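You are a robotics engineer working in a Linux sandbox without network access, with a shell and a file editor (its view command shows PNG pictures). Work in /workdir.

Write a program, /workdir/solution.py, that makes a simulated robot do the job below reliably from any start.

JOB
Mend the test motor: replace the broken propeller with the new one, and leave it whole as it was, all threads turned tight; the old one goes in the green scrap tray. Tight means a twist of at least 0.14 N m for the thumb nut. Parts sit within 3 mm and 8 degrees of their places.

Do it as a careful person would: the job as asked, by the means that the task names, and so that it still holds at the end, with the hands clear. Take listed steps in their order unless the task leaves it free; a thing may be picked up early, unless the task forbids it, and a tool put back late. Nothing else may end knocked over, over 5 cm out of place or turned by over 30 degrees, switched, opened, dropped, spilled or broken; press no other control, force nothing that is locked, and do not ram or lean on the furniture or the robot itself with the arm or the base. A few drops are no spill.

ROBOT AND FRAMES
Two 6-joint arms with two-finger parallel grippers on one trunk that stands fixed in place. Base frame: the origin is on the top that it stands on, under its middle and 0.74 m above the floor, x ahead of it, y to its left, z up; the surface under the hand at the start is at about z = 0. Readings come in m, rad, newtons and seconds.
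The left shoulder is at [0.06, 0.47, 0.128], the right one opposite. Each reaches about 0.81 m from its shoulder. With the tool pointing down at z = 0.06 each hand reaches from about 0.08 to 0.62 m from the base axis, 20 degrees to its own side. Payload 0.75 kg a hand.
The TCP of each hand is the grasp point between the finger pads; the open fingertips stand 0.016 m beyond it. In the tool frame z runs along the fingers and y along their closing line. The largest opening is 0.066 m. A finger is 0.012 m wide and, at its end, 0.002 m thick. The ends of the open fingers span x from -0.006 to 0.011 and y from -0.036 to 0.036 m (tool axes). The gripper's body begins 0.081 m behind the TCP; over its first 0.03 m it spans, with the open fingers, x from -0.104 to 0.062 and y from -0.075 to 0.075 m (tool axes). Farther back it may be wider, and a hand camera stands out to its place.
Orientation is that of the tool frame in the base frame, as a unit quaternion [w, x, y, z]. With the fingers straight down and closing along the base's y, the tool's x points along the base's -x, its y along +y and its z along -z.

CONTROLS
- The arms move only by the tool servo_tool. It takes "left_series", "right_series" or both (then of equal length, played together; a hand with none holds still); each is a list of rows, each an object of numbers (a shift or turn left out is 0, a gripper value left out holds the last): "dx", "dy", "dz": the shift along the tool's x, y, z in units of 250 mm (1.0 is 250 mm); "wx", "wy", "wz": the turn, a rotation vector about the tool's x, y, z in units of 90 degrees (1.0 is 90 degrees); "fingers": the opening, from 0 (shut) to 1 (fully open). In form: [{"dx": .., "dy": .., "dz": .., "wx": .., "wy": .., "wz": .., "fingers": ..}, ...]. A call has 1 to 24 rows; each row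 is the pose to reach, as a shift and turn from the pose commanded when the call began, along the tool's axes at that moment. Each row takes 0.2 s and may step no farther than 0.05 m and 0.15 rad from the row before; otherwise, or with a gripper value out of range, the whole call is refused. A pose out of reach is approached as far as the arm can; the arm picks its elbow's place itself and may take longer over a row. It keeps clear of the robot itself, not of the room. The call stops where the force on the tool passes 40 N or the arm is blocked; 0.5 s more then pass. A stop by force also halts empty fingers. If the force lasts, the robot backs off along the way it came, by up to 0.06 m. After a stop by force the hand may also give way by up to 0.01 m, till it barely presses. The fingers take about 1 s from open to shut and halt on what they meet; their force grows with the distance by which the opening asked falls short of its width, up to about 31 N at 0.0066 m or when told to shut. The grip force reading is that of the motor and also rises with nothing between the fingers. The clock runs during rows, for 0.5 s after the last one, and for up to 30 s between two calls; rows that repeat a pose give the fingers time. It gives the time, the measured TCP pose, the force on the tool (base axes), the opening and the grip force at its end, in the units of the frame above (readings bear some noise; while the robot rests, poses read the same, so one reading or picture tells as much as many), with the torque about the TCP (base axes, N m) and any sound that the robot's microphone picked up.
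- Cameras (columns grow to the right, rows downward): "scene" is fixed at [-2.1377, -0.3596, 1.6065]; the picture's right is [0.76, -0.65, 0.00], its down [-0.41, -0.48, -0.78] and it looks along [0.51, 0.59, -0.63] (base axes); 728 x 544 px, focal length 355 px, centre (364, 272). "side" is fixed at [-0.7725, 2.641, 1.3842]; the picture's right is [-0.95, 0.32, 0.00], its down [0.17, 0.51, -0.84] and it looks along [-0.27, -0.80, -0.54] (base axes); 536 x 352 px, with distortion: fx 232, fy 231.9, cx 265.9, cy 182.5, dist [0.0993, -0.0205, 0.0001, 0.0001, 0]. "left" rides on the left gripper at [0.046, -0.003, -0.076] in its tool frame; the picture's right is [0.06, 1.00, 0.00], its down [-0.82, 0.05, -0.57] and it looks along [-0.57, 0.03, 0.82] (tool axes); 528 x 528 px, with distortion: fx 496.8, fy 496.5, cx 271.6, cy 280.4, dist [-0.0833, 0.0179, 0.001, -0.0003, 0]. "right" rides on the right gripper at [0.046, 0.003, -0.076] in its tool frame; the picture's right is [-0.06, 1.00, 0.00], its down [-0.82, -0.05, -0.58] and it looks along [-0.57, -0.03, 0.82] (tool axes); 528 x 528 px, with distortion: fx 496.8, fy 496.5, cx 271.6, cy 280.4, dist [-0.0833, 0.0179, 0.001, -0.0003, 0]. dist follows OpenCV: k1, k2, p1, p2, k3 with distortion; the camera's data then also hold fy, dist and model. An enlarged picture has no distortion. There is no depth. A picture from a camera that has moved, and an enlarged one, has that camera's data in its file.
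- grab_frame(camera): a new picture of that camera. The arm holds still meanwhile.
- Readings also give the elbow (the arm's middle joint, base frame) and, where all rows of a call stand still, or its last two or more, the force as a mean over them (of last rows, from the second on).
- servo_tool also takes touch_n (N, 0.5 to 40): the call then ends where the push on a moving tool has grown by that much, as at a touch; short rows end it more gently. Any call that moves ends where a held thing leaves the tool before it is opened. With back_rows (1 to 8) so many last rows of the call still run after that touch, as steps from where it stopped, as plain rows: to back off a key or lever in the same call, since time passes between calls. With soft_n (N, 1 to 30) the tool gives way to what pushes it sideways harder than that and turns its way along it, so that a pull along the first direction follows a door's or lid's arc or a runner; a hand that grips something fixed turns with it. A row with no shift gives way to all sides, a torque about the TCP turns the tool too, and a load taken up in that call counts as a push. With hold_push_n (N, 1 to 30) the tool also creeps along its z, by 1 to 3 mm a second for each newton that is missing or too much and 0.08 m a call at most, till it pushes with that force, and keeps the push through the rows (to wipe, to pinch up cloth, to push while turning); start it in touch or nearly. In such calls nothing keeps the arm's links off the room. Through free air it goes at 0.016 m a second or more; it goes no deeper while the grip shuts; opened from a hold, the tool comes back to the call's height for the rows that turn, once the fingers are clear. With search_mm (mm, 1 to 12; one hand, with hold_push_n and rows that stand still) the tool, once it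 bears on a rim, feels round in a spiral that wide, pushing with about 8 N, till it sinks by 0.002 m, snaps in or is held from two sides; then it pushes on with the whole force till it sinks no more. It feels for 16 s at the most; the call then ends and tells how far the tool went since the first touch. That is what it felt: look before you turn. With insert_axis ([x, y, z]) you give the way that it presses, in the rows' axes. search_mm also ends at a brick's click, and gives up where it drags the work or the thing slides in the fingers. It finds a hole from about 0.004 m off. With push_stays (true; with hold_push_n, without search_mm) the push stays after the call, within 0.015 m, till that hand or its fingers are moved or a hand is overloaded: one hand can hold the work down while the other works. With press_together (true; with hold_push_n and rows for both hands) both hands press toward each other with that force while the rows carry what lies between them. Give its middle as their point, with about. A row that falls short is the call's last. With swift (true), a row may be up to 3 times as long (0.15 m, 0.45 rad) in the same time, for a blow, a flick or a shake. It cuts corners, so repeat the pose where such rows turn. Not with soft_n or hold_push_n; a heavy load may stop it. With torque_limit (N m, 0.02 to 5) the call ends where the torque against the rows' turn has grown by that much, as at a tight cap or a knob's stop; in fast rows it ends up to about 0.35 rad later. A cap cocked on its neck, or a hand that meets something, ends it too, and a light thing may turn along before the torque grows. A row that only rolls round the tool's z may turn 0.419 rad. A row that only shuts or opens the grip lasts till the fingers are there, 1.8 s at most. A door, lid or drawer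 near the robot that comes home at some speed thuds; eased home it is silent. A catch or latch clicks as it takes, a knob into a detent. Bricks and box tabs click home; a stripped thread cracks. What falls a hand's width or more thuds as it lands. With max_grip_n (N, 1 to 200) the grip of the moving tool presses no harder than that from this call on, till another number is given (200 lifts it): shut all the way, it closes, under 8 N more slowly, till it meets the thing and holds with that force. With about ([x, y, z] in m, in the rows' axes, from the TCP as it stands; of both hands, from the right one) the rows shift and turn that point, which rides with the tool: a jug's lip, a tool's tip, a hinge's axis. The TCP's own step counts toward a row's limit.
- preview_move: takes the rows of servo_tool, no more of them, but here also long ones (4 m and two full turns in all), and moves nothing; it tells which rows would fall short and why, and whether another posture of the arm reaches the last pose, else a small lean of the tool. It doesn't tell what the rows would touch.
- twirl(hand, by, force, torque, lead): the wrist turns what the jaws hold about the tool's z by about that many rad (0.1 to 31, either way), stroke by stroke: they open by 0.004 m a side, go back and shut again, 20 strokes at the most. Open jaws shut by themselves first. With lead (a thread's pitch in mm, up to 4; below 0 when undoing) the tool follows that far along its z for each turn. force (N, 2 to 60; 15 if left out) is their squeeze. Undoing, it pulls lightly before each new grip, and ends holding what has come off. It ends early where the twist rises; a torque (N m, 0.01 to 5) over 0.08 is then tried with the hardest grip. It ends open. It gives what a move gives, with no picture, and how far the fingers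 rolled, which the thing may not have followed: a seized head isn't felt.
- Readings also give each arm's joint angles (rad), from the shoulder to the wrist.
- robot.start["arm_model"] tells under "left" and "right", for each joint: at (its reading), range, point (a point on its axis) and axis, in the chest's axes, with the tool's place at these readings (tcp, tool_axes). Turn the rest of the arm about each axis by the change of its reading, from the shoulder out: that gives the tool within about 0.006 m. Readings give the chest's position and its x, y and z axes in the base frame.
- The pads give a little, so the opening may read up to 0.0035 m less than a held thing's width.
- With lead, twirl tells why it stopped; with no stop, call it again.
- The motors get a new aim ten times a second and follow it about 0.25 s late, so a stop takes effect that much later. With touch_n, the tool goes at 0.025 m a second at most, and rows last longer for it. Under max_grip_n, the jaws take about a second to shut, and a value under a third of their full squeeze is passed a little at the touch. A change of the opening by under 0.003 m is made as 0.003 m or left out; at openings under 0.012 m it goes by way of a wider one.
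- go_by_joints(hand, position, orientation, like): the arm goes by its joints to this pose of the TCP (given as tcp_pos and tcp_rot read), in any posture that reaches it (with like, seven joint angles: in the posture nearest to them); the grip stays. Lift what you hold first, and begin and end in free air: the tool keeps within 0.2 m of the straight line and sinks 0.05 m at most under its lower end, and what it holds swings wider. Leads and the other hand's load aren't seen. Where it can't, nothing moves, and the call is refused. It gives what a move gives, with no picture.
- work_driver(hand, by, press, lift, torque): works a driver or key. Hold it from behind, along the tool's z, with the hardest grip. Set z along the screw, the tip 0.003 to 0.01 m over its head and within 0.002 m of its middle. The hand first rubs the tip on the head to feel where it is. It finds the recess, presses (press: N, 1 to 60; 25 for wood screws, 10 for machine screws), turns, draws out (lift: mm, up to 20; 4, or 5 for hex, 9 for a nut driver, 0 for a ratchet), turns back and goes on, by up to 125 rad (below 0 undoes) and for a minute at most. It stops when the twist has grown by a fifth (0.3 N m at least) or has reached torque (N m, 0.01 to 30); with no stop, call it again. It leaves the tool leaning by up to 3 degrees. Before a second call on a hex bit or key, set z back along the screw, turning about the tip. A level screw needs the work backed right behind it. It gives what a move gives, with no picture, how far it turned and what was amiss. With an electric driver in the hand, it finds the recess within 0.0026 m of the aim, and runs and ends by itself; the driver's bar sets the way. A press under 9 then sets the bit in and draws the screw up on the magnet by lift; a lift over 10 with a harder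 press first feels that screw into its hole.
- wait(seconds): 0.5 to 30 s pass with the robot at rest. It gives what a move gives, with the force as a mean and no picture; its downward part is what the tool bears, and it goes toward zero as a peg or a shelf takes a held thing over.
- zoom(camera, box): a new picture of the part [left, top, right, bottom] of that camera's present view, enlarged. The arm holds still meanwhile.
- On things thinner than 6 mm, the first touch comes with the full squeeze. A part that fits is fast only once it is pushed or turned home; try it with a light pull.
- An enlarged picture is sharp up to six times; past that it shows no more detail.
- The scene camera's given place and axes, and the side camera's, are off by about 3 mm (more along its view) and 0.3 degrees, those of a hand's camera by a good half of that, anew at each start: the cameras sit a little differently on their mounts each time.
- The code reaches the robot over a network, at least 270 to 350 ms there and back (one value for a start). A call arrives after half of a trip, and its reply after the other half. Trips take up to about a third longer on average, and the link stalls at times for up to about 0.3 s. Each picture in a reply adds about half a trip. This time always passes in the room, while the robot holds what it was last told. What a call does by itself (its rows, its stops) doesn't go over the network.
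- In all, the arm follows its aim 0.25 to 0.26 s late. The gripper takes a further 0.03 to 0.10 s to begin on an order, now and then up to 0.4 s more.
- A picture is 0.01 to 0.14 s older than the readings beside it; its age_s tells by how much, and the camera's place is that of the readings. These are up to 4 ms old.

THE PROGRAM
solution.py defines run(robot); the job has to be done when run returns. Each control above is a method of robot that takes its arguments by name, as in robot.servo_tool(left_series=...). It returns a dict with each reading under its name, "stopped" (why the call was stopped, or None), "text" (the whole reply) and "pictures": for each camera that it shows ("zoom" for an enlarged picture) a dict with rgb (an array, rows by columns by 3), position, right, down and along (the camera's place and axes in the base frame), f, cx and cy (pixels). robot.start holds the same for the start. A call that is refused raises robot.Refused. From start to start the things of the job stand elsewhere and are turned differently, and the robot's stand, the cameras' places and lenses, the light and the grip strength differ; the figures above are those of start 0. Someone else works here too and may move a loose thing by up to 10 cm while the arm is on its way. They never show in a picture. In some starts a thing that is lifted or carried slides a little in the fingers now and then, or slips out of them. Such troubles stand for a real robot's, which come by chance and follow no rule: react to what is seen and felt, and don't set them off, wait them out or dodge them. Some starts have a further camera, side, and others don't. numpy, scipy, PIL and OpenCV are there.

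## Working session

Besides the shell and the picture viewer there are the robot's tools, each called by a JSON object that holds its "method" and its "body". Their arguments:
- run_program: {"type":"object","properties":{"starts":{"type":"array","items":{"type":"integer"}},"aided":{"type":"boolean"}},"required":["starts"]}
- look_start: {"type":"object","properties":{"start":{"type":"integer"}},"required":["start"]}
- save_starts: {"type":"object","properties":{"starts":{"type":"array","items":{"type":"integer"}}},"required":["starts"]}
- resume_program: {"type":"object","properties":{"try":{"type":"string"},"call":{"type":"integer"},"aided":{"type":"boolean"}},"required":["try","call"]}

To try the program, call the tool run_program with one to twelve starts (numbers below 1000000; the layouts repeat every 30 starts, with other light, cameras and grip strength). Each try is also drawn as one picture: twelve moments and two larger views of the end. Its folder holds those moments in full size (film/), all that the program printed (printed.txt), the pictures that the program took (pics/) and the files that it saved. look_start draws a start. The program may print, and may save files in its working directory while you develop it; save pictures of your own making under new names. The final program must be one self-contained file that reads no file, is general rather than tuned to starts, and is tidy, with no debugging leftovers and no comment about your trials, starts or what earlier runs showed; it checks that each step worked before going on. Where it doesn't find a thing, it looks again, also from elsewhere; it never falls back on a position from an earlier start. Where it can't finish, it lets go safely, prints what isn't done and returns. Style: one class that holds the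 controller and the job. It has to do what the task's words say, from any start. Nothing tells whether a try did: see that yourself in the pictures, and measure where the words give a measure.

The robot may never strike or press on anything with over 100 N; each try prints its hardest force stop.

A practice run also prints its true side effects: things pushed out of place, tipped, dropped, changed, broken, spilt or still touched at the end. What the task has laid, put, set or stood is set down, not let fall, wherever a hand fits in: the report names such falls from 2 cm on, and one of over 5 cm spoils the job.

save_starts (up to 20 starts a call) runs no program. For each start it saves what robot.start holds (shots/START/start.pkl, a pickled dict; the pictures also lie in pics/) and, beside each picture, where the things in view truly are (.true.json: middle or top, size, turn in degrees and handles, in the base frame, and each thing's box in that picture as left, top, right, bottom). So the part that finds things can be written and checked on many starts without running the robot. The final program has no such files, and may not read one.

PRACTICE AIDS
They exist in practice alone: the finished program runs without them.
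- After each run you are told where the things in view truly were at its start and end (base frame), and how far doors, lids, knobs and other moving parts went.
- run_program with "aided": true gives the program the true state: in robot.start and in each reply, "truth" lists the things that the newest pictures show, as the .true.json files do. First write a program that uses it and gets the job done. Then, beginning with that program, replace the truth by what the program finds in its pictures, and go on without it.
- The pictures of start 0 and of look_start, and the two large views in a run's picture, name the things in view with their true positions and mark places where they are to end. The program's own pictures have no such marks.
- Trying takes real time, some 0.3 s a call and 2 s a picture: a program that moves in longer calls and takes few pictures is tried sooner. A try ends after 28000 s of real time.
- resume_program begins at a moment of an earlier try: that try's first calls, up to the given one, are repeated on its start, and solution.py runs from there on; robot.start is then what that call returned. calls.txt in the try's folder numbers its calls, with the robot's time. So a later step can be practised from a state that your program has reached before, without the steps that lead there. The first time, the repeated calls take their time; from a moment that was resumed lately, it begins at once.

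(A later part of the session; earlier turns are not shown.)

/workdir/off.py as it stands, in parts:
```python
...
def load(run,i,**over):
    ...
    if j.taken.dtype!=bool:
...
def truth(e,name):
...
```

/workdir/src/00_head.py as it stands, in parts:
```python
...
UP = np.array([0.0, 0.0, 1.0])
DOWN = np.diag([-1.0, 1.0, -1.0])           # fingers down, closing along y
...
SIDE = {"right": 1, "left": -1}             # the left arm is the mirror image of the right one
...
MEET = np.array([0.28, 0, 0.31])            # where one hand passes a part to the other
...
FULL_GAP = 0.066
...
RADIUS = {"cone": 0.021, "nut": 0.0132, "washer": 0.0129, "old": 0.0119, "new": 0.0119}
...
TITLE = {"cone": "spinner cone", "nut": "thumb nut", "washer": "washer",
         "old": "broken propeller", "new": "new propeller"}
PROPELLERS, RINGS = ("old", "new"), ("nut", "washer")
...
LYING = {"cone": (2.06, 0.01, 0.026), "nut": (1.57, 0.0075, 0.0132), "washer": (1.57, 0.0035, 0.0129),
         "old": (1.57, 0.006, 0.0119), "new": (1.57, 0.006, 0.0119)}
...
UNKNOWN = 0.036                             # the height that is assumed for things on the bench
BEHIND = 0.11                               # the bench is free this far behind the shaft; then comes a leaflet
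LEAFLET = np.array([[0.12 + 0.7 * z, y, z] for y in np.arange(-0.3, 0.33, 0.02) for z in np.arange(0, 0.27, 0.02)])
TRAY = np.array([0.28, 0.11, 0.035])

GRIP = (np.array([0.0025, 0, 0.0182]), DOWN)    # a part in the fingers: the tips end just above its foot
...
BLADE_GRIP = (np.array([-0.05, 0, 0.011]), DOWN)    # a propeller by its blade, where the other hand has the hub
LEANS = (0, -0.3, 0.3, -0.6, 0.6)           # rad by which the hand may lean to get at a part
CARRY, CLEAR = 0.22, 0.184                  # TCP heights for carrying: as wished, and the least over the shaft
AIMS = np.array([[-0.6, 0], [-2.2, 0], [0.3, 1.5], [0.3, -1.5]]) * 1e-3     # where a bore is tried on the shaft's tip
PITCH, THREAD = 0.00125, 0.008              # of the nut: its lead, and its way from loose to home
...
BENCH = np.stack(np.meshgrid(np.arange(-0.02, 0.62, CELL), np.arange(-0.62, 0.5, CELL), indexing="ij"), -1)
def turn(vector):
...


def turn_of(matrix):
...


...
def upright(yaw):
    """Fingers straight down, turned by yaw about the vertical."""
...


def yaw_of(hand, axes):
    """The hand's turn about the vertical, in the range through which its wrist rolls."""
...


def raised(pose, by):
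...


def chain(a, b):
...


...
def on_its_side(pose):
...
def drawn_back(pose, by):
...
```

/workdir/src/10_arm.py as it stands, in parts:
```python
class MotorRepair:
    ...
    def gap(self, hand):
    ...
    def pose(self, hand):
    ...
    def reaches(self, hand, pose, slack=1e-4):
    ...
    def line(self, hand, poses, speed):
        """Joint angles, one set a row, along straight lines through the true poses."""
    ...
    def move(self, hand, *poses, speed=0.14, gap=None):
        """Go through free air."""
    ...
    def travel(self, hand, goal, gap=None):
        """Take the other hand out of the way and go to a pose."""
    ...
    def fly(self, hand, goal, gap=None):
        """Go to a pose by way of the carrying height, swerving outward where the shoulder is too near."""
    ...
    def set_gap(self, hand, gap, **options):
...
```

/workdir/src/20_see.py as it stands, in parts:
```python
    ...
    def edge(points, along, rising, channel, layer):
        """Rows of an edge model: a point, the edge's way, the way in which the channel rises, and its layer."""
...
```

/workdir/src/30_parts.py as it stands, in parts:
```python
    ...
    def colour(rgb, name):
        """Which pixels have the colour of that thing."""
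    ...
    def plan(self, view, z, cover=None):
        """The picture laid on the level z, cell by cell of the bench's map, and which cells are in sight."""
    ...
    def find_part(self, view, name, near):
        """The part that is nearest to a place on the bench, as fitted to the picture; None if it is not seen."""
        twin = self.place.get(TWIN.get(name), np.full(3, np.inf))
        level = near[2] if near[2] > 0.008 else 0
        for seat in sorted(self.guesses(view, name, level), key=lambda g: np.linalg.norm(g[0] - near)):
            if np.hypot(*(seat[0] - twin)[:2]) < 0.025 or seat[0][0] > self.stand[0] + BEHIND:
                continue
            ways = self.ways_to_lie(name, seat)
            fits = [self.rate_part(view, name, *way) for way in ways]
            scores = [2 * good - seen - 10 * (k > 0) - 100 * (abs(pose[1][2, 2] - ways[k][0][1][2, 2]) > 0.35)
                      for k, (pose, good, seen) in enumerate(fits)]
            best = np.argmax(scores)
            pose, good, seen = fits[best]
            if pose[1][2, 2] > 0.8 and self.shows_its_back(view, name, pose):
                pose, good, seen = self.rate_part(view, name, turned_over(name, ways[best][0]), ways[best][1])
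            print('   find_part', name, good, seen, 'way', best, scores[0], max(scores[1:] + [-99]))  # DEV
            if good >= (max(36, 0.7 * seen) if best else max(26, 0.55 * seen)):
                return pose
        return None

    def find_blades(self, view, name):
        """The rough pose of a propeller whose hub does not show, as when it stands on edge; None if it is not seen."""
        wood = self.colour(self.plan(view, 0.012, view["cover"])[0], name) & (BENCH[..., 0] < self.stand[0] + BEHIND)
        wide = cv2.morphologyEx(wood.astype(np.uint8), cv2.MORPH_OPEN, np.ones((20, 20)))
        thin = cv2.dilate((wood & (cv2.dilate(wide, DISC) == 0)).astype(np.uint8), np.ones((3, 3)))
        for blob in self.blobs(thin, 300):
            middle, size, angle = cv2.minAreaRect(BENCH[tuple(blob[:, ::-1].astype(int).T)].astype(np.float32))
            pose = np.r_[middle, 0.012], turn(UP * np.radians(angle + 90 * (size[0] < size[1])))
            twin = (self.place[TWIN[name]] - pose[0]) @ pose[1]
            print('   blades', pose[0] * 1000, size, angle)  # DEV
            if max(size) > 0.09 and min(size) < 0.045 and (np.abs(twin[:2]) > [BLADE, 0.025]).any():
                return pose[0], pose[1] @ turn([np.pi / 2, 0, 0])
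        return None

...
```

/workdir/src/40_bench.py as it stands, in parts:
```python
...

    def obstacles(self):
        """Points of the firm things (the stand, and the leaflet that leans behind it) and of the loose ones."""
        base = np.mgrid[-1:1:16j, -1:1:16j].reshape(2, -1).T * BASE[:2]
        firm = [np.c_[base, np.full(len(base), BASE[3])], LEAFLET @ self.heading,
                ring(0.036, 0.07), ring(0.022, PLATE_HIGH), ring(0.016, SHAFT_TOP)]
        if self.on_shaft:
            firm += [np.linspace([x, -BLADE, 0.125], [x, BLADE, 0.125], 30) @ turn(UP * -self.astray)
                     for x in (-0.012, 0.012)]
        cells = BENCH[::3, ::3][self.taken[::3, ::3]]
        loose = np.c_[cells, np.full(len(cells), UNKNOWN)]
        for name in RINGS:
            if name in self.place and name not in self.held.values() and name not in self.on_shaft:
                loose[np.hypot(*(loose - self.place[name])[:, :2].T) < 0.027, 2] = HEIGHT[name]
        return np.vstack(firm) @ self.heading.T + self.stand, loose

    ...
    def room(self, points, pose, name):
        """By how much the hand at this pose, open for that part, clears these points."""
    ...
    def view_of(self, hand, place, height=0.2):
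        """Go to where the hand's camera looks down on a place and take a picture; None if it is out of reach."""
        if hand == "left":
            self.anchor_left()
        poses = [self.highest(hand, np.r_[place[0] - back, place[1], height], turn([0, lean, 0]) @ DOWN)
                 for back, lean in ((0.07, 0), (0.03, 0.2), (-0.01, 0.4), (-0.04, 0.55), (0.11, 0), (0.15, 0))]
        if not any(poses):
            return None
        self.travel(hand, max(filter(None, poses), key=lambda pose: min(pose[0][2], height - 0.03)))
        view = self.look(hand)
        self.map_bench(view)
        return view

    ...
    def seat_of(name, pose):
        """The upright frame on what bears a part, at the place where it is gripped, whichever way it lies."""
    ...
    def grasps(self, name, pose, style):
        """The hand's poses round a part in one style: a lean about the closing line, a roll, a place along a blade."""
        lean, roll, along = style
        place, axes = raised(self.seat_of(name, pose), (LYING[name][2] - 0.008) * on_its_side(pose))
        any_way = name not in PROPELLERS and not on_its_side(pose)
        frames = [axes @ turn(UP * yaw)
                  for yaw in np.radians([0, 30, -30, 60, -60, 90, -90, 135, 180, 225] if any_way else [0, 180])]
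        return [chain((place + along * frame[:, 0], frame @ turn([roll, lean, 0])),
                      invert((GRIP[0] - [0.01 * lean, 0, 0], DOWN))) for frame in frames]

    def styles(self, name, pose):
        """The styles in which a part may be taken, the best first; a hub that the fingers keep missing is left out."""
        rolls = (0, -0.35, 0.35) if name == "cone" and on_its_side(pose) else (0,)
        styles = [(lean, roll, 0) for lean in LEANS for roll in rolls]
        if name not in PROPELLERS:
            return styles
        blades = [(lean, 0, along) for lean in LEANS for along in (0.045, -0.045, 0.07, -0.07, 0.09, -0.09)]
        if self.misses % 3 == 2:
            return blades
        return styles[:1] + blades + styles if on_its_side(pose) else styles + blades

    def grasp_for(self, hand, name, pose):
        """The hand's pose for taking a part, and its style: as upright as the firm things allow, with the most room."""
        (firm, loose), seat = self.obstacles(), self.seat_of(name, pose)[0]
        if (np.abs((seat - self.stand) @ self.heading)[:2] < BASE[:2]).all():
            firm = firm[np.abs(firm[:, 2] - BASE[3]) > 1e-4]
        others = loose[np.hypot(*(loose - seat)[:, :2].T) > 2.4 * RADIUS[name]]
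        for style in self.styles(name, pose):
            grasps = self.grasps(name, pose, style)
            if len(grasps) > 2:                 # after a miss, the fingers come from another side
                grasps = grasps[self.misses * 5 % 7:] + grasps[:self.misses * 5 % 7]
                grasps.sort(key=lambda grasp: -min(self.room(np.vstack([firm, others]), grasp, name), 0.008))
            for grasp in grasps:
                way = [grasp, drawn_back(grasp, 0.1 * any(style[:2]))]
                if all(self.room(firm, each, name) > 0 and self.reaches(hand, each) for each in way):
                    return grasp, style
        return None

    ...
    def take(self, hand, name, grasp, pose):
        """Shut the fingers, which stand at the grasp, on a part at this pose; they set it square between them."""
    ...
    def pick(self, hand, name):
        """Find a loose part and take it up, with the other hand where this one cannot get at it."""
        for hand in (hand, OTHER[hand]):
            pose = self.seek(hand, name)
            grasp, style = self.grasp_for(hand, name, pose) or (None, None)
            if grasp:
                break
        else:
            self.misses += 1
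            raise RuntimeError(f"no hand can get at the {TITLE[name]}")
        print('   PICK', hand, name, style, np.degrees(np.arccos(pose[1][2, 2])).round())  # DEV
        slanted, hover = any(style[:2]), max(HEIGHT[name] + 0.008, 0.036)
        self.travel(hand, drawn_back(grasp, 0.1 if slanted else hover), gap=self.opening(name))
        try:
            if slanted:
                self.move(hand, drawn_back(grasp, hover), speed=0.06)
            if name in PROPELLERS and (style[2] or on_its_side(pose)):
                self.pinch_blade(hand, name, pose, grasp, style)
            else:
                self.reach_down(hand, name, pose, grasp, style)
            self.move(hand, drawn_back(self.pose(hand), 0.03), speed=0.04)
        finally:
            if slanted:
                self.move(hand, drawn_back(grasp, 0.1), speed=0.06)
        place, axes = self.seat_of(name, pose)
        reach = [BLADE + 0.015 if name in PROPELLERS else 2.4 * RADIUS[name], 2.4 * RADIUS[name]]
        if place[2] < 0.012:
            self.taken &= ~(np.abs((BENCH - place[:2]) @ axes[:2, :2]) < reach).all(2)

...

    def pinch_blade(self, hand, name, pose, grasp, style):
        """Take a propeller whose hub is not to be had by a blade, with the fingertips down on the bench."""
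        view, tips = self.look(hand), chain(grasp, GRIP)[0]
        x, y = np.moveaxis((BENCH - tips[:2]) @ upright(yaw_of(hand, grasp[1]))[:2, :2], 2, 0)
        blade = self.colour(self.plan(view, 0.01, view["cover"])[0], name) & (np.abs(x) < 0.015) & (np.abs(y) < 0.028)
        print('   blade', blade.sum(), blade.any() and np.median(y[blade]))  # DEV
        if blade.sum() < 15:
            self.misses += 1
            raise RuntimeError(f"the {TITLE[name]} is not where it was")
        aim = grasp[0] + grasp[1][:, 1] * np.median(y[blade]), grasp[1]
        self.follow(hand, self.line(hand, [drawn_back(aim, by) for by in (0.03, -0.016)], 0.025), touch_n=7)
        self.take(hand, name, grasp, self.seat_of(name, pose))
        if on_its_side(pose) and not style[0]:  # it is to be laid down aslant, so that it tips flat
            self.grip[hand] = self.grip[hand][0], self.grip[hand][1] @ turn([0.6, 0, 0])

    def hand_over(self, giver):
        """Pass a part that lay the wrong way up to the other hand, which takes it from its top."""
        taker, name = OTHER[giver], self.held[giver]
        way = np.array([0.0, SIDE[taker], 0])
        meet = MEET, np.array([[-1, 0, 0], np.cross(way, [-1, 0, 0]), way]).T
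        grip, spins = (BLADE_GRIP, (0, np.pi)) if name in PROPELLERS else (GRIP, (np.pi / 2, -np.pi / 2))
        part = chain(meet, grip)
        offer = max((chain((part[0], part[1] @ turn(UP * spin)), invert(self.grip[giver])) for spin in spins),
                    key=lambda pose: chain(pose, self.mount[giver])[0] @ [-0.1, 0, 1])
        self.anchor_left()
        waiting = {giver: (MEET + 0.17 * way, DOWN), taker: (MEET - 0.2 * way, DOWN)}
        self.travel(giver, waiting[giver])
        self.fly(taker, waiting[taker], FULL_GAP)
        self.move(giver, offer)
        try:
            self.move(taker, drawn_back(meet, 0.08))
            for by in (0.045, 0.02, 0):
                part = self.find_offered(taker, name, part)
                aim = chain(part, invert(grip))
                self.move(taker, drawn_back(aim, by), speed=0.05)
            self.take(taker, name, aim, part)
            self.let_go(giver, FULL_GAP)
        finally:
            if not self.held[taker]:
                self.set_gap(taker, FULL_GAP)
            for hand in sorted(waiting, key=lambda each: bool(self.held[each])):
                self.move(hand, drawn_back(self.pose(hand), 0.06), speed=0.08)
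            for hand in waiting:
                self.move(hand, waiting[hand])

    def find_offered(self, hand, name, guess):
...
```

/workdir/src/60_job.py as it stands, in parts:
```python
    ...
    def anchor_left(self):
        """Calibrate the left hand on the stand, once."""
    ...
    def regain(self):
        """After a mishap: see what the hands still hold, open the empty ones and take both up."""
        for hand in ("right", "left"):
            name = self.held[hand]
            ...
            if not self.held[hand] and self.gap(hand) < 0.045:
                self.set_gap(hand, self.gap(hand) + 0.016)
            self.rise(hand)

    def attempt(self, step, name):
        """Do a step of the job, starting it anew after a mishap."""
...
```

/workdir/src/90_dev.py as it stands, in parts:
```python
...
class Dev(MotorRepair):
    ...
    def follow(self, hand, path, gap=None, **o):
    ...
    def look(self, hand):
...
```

View /workdir/v/a.png

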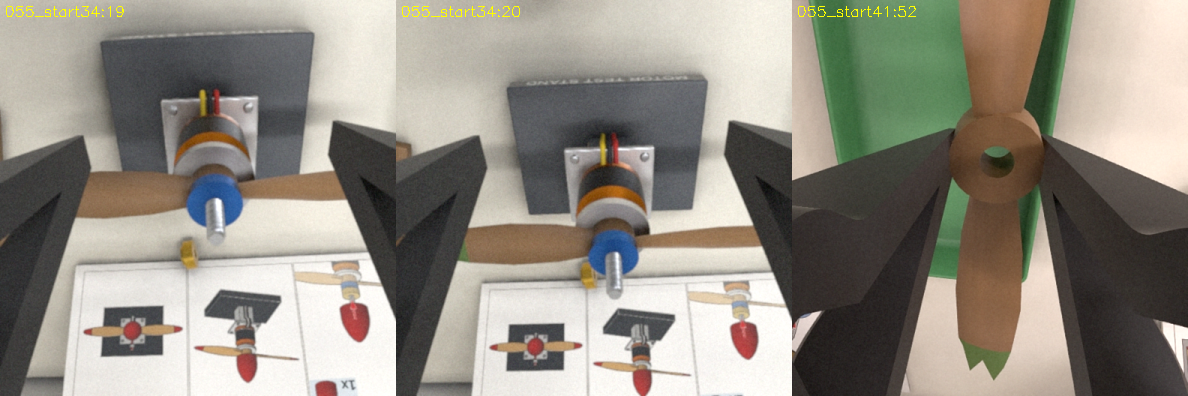

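```bash
cd /workdir; cp -r src src_bak7; cat > /tmp/ed.py <<'E'
import sys; sys.path.insert(0,'/workdir'); from sub import sub
sub('00_head.py','''BEHIND = 0.11                               # the bench is free this far behind the shaft; then comes a leaflet
LEAFLET = np.array([[0.12 + 0.7 * z, y, z] for y in np.arange(-0.3, 0.33, 0.02) for z in np.arange(0, 0.27, 0.02)])
''','''BEHIND, FARTHEST = 0.12, 0.15               # the foot of a leaning leaflet is between these, behind the shaft
LEAFLET = np.array([[0.7 * z, y, z] for y in np.arange(-0.3, 0.33, 0.02) for z in np.arange(0, 0.27, 0.02)])
''')
sub('00_head.py','''LEANS = (0, -0.3, 0.3, -0.6, 0.6)           # rad by which the hand may lean to get at a part
''','''LEANS = (0, -0.3, 0.3, -0.6, 0.6)           # rad by which the hand may lean to get at a part
SHOVE = (np.array([0, 0.034, -0.018]), np.eye(3))   # the hand's way for pushing over a part that stands on edge
''')
sub('30_parts.py','seat[0][0] > self.stand[0] + BEHIND:','seat[0][0] > self.stand[0] + FARTHEST:')
sub('30_parts.py','''        wood = self.colour(self.plan(view, 0.012, view["cover"])[0], name) & (BENCH[..., 0] < self.stand[0] + BEHIND)
''','''        wood = self.colour(self.plan(view, 0.012, view["cover"])[0], name)
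        wood &= BENCH[..., 0] < self.stand[0] + BEHIND - 0.01
''')
sub('40_bench.py','''    def obstacles(self):
        """Points of the firm things (the stand, and the leaflet that leans behind it) and of the loose ones."""
''','''    def obstacles(self, free=0):
        """Points of the firm things (the stand, and the leaflet behind what is known to be free) and the loose ones."""
''')
sub('40_bench.py','LEAFLET @ self.heading,','(LEAFLET + [max(free, BEHIND), 0, 0]) @ self.heading,')
sub('40_bench.py','''        """The hand's poses round a part in one style: a lean about the closing line, a roll, a place along a blade."""
        lean, roll, along = style
        place, axes = raised(self.seat_of(name, pose), (LYING[name][2] - 0.008) * on_its_side(pose))
        any_way = name not in PROPELLERS and not on_its_side(pose)
        frames = [axes @ turn(UP * yaw)
                  for yaw in np.radians([0, 30, -30, 60, -60, 90, -90, 135, 180, 225] if any_way else [0, 180])]
''','''        """The hand's poses round a part in one style.

        A style is a lean about the closing line, a roll, a place along a blade, and whether the part is pushed over.
        """
        lean, roll, along, shove = style
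        place, axes = raised(self.seat_of(name, pose), (LYING[name][2] - 0.008) * on_its_side(pose))
        yaws = [90, -90] if shove and name in RINGS else [0, 180]
        if name not in PROPELLERS and not on_its_side(pose):
            yaws = [0, 30, -30, 60, -60, 90, -90, 135, 180, 225]
        frames = [axes @ turn(UP * yaw) for yaw in np.radians(yaws)]
''')
sub('40_bench.py','''        styles = [(lean, roll, 0) for lean in LEANS for roll in rolls]
        if name not in PROPELLERS:
            return styles
        blades = [(lean, 0, along) for lean in LEANS for along in (0.045, -0.045, 0.07, -0.07, 0.09, -0.09)]
        if self.misses % 3 == 2:
            return blades
        return styles[:1] + blades + styles if on_its_side(pose) else styles + blades
''','''        grips = [(lean, roll, 0, False) for lean in LEANS for roll in rolls]
        shoves = [(lean, 0, 0, True) for lean in LEANS if on_its_side(pose) and name != "cone"]
        if name not in PROPELLERS:
            return grips + shoves
        blades = [(lean, 0, along, False) for lean in LEANS for along in (0.045, -0.045, 0.07, -0.07, 0.09, -0.09)]
        return blades if self.misses % 3 == 2 else (shoves or grips) + blades
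''')
sub('40_bench.py','''        (firm, loose), seat = self.obstacles(), self.seat_of(name, pose)[0]
''','''        seat = self.seat_of(name, pose)[0]
        firm, loose = self.obstacles(seat[0] - self.stand[0] + RADIUS[name])
''')
sub('40_bench.py','''                way = [grasp, drawn_back(grasp, 0.1 * any(style[:2]))]
                if all(self.room(firm, each, name) > 0 and self.reaches(hand, each) for each in way):
                    return grasp, style
''','''                way = [grasp, drawn_back(grasp, 0.1 * any(style[:2]))] + [chain(grasp, SHOVE)] * style[3]
                things = np.vstack([firm, others]) if style[3] and name in PROPELLERS else firm
                if all(self.room(things, each, name) > 0 and self.reaches(hand, each) for each in way):
                    return grasp, style
''')
sub('40_bench.py','''            if name in PROPELLERS and (style[2] or on_its_side(pose)):
                self.pinch_blade(hand, name, pose, grasp, style)
            else:
''','''            if style[3]:
                self.go_astride(hand, name, grasp)
                self.push_over(hand)
            elif style[2]:
                self.go_astride(hand, name, grasp)
                self.take(hand, name, grasp, self.seat_of(name, pose))
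            else:
''')
s=open('/workdir/src/40_bench.py').read()
a=s.index('    def pinch_blade'); b=s.index('    def hand_over')
s=s[:a]+'''    def go_astride(self, hand, name, grasp):
        """Set the open fingertips down on the bench, to both sides of a blade or of a part that stands on edge."""
        view, tips = self.look(hand), chain(grasp, GRIP)[0]
        x, y = np.moveaxis((BENCH - tips[:2]) @ upright(yaw_of(hand, grasp[1]))[:2, :2], 2, 0)
        part = self.colour(self.plan(view, 0.01, view["cover"])[0], name) & (np.abs(x) < 0.015) & (np.abs(y) < 0.028)
        print('   blade', part.sum(), part.any() and np.median(y[part]))  # DEV
        if part.sum() < 15:
            self.misses += 1
            raise RuntimeError(f"the {TITLE[name]} is not where it was")
        aim = grasp[0] + grasp[1][:, 1] * np.median(y[part]), grasp[1]
        self.follow(hand, self.line(hand, [drawn_back(aim, by) for by in (0.03, -0.016)], 0.025), touch_n=7)

    def push_over(self, hand):
        """Tip the part between the open fingers flat, with a fingertip near its top."""
        here = self.pose(hand)
        self.misses += 1
        self.move(hand, drawn_back(here, -SHOVE[0][2]), chain(here, SHOVE), speed=0.025)

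    @staticmethod
    def beside_meet(hand):
        return MEET - [0, 0.19 * SIDE[hand], 0], DOWN

'''+s[b:]
open('/workdir/src/40_bench.py','w').write(s)
sub('40_bench.py','''        self.anchor_left()
        waiting = {giver: (MEET + 0.17 * way, DOWN), taker: (MEET - 0.2 * way, DOWN)}
        self.travel(giver, waiting[giver])
        self.fly(taker, waiting[taker], FULL_GAP)
        self.move(giver, offer)
        try:
''','''        ease = max(-offer[1][2, 2], 0) * (0.05 * way - 0.02 * UP)      # a hand that points down reaches less far
        meet, part, offer = ((place + ease, axes) for place, axes in (meet, part, offer))
        self.anchor_left()
        self.travel(giver, self.beside_meet(giver))
        self.fly(taker, self.beside_meet(taker), FULL_GAP)
        self.move(giver, offer)
        try:
''')
sub('40_bench.py','''            for hand in sorted(waiting, key=lambda each: bool(self.held[each])):
                self.move(hand, drawn_back(self.pose(hand), 0.06), speed=0.08)
            for hand in waiting:
                self.move(hand, waiting[hand])
''','''            for hand in sorted(SIDE, key=lambda each: bool(self.held[each])):
                place, axes = self.pose(hand)
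                self.move(hand, (place - [0, 0.06 * SIDE[hand], 0], axes), speed=0.08)
            for hand in (giver, taker):
                self.move(hand, self.beside_meet(hand))
''')
sub('60_job.py','''                self.set_gap(hand, self.gap(hand) + 0.016)
''','''                self.set_gap(hand, self.gap(hand) + 0.016)
            if self.pose(hand)[1][2, 2] > -0.6:     # it still lies level, as for passing a part on
                self.move(hand, self.beside_meet(hand))
''')
E
python3 /tmp/ed.py; cat > x40.py <<'E'
from off import *
import io,contextlib
run='055_start34'
for i in range(19,40):
    j,v,e=load(run,i); t=truth(e,'thumb')
    with contextlib.redirect_stdout(io.StringIO()) as f: p=j.find_part(v,'nut',j.place['nut'])
    print(i,e['hand'][0],((v['pose'][0]-j.stand)*1000).round(),bool(t),f.getvalue().replace('\n','|')[:90],p and ((p[0]-j.stand)*1000).round())
    if p:
        g=j.grasp_for(e['hand'],'nut',p); print('    ',g and ((g[0][0]-j.stand)*1000,np.degrees(turn_of(g[0][1]@DOWN.T)),g[1]))
        g=j.grasp_for(e['hand'],'nut',(j.seat_of('nut',p)[0]+[0,.015,0],np.eye(3))); print('    flat',g and ((g[0][0]-j.stand)*1000,np.degrees(turn_of(g[0][1]@DOWN.T)),g[1]))
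E
python3 x40.py
```

```text
19 r [-96.   2. 275.] True    find_part nut 52 59 way 4 -12 35| [151. -36.  -3.]
     None
    flat (array([151.29, -13.69,   1.75]), array([  0.  , -17.19,   0.  ]), (-0.3, 0, 0, False))
20 r [-130.    2.  275.] True    find_part nut 51 59 way 4 -28 33| [156. -36. -10.]
     None
    flat (array([156.1 , -13.33,  -5.82]), array([  0.  , -17.19,   0.  ]), (-0.3, 0, 0, False))
21 r [-239.    1.  275.] True    find_part nut 34 60 way 5 -46 -2| None
22 r [-127. -142.  272.] True    find_part nut 42 58 way 6 -38 16| [158. -19. -13.]
     None
    flat None
23 r [-238. -139.  277.] True  None
24 l [-187.  144.  274.] True    find_part nut 36 59 way 3 -36 3| None
25 l [-165.   -4.  252.] True    find_part nut 36 59 way 12 -40 3| None
26 l [-239.   -5.  270.] True    find_part nut 30 60 way 4 -54 -10| None
27 l [-125.  140.  273.] True  None
28 l [-237.  136.  276.] True  None
29 r [-236.    3.  284.] True  None
30 r [-293. -140.  283.] True    find_part nut 8 15 way 2 -12 -9| None
31 r [-129. -279.  272.] True  None
32 r [-182. -278.  281.] True  None
33 r [-299.    2.  285.] True  None
34 r [-233. -276.  287.] True  None
35 r [-343. -139.  290.] True  None
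36 l [-233.   -7.  274.] False  None
37 l [-293.  141.  286.] False    find_part nut 25 60 way 11 -48 -20| None
38 l [-126.  278.  273.] False    find_part nut 21 53 way 5 -32 -21| None
39 l [-237.  276.  272.] False    find_part nut 25 31 way 15 -1 9| None
```

```bash
cd /workdir; ls; wc -l src/*; ls runs | tail -8; cat mk.sh mkfinal.sh
```

```text
__pycache__
an1.py
an2.py
an3.py
an4.py
ba0.py
ba1.py
ba2.py
ba3.py
circ.py
col.py
crop.py
drop.py
e1.py
e2.py
e3.py
full.py
good_dev1.py
kin.py
lay.py
lib0.py
maps.py
mk.sh
mkfinal.sh
mont.py
mv.py
off.py
pics
plot.py
pp.py
probe.py
res.py
rows.py
runs
sh.sh
shots
showlog.py
solution.py
src
src_bak1
src_bak2
src_bak3
src_bak4
src_bak5
src_bak6
src_bak7
st.py
start0
sub.py
t1.py
t2.py
t3.py
t4.py
t5.py
t6.py
tab.py
thr.py
tmp_a.py
tr.py
turned.py
two.py
v
vis.py
x1.py
x10.py
x11.py
x12.py
x13.py
x14.py
x15.py
x16.py
x17.py
x18.py
x19.py
x2.py
x20.py
x21.py
x22.py
x23.py
x24.py
x25.py
x26.py
x27.py
x28.py
x29.py
x3.py
x30.py
x31.py
x32.py
x33.py
x34.py
x35.py
x36.py
x37.py
x38.py
x39.py
x4.py
x40.py
x5.py
x6.py
x7.py
x8.py
x9.py
   166 src/00_head.py
   254 src/10_arm.py
   281 src/20_see.py
   244 src/30_parts.py
   389 src/40_bench.py
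   263 src/50_shaft.py
   137 src/60_job.py
    80 src/90_dev.py
  1814 total
052_start46
053_start28
054_start28
055_start22
055_start34
055_start41
055_start44
900_over
#!/bin/bash
cat src/[0-7]*.py src/90_dev.py "$@" > solution.py
#!/bin/bash
( cat src/[0-7]*.py | grep -v '# DEV$'; printf '\n\ndef run(robot):\n    MotorRepair(robot).work()\n' ) > solution.py
python3 -m py_compile solution.py && wc -l solution.py && awk 'length > 120 {print FILENAME": "FNR": "length}' solution.py
```

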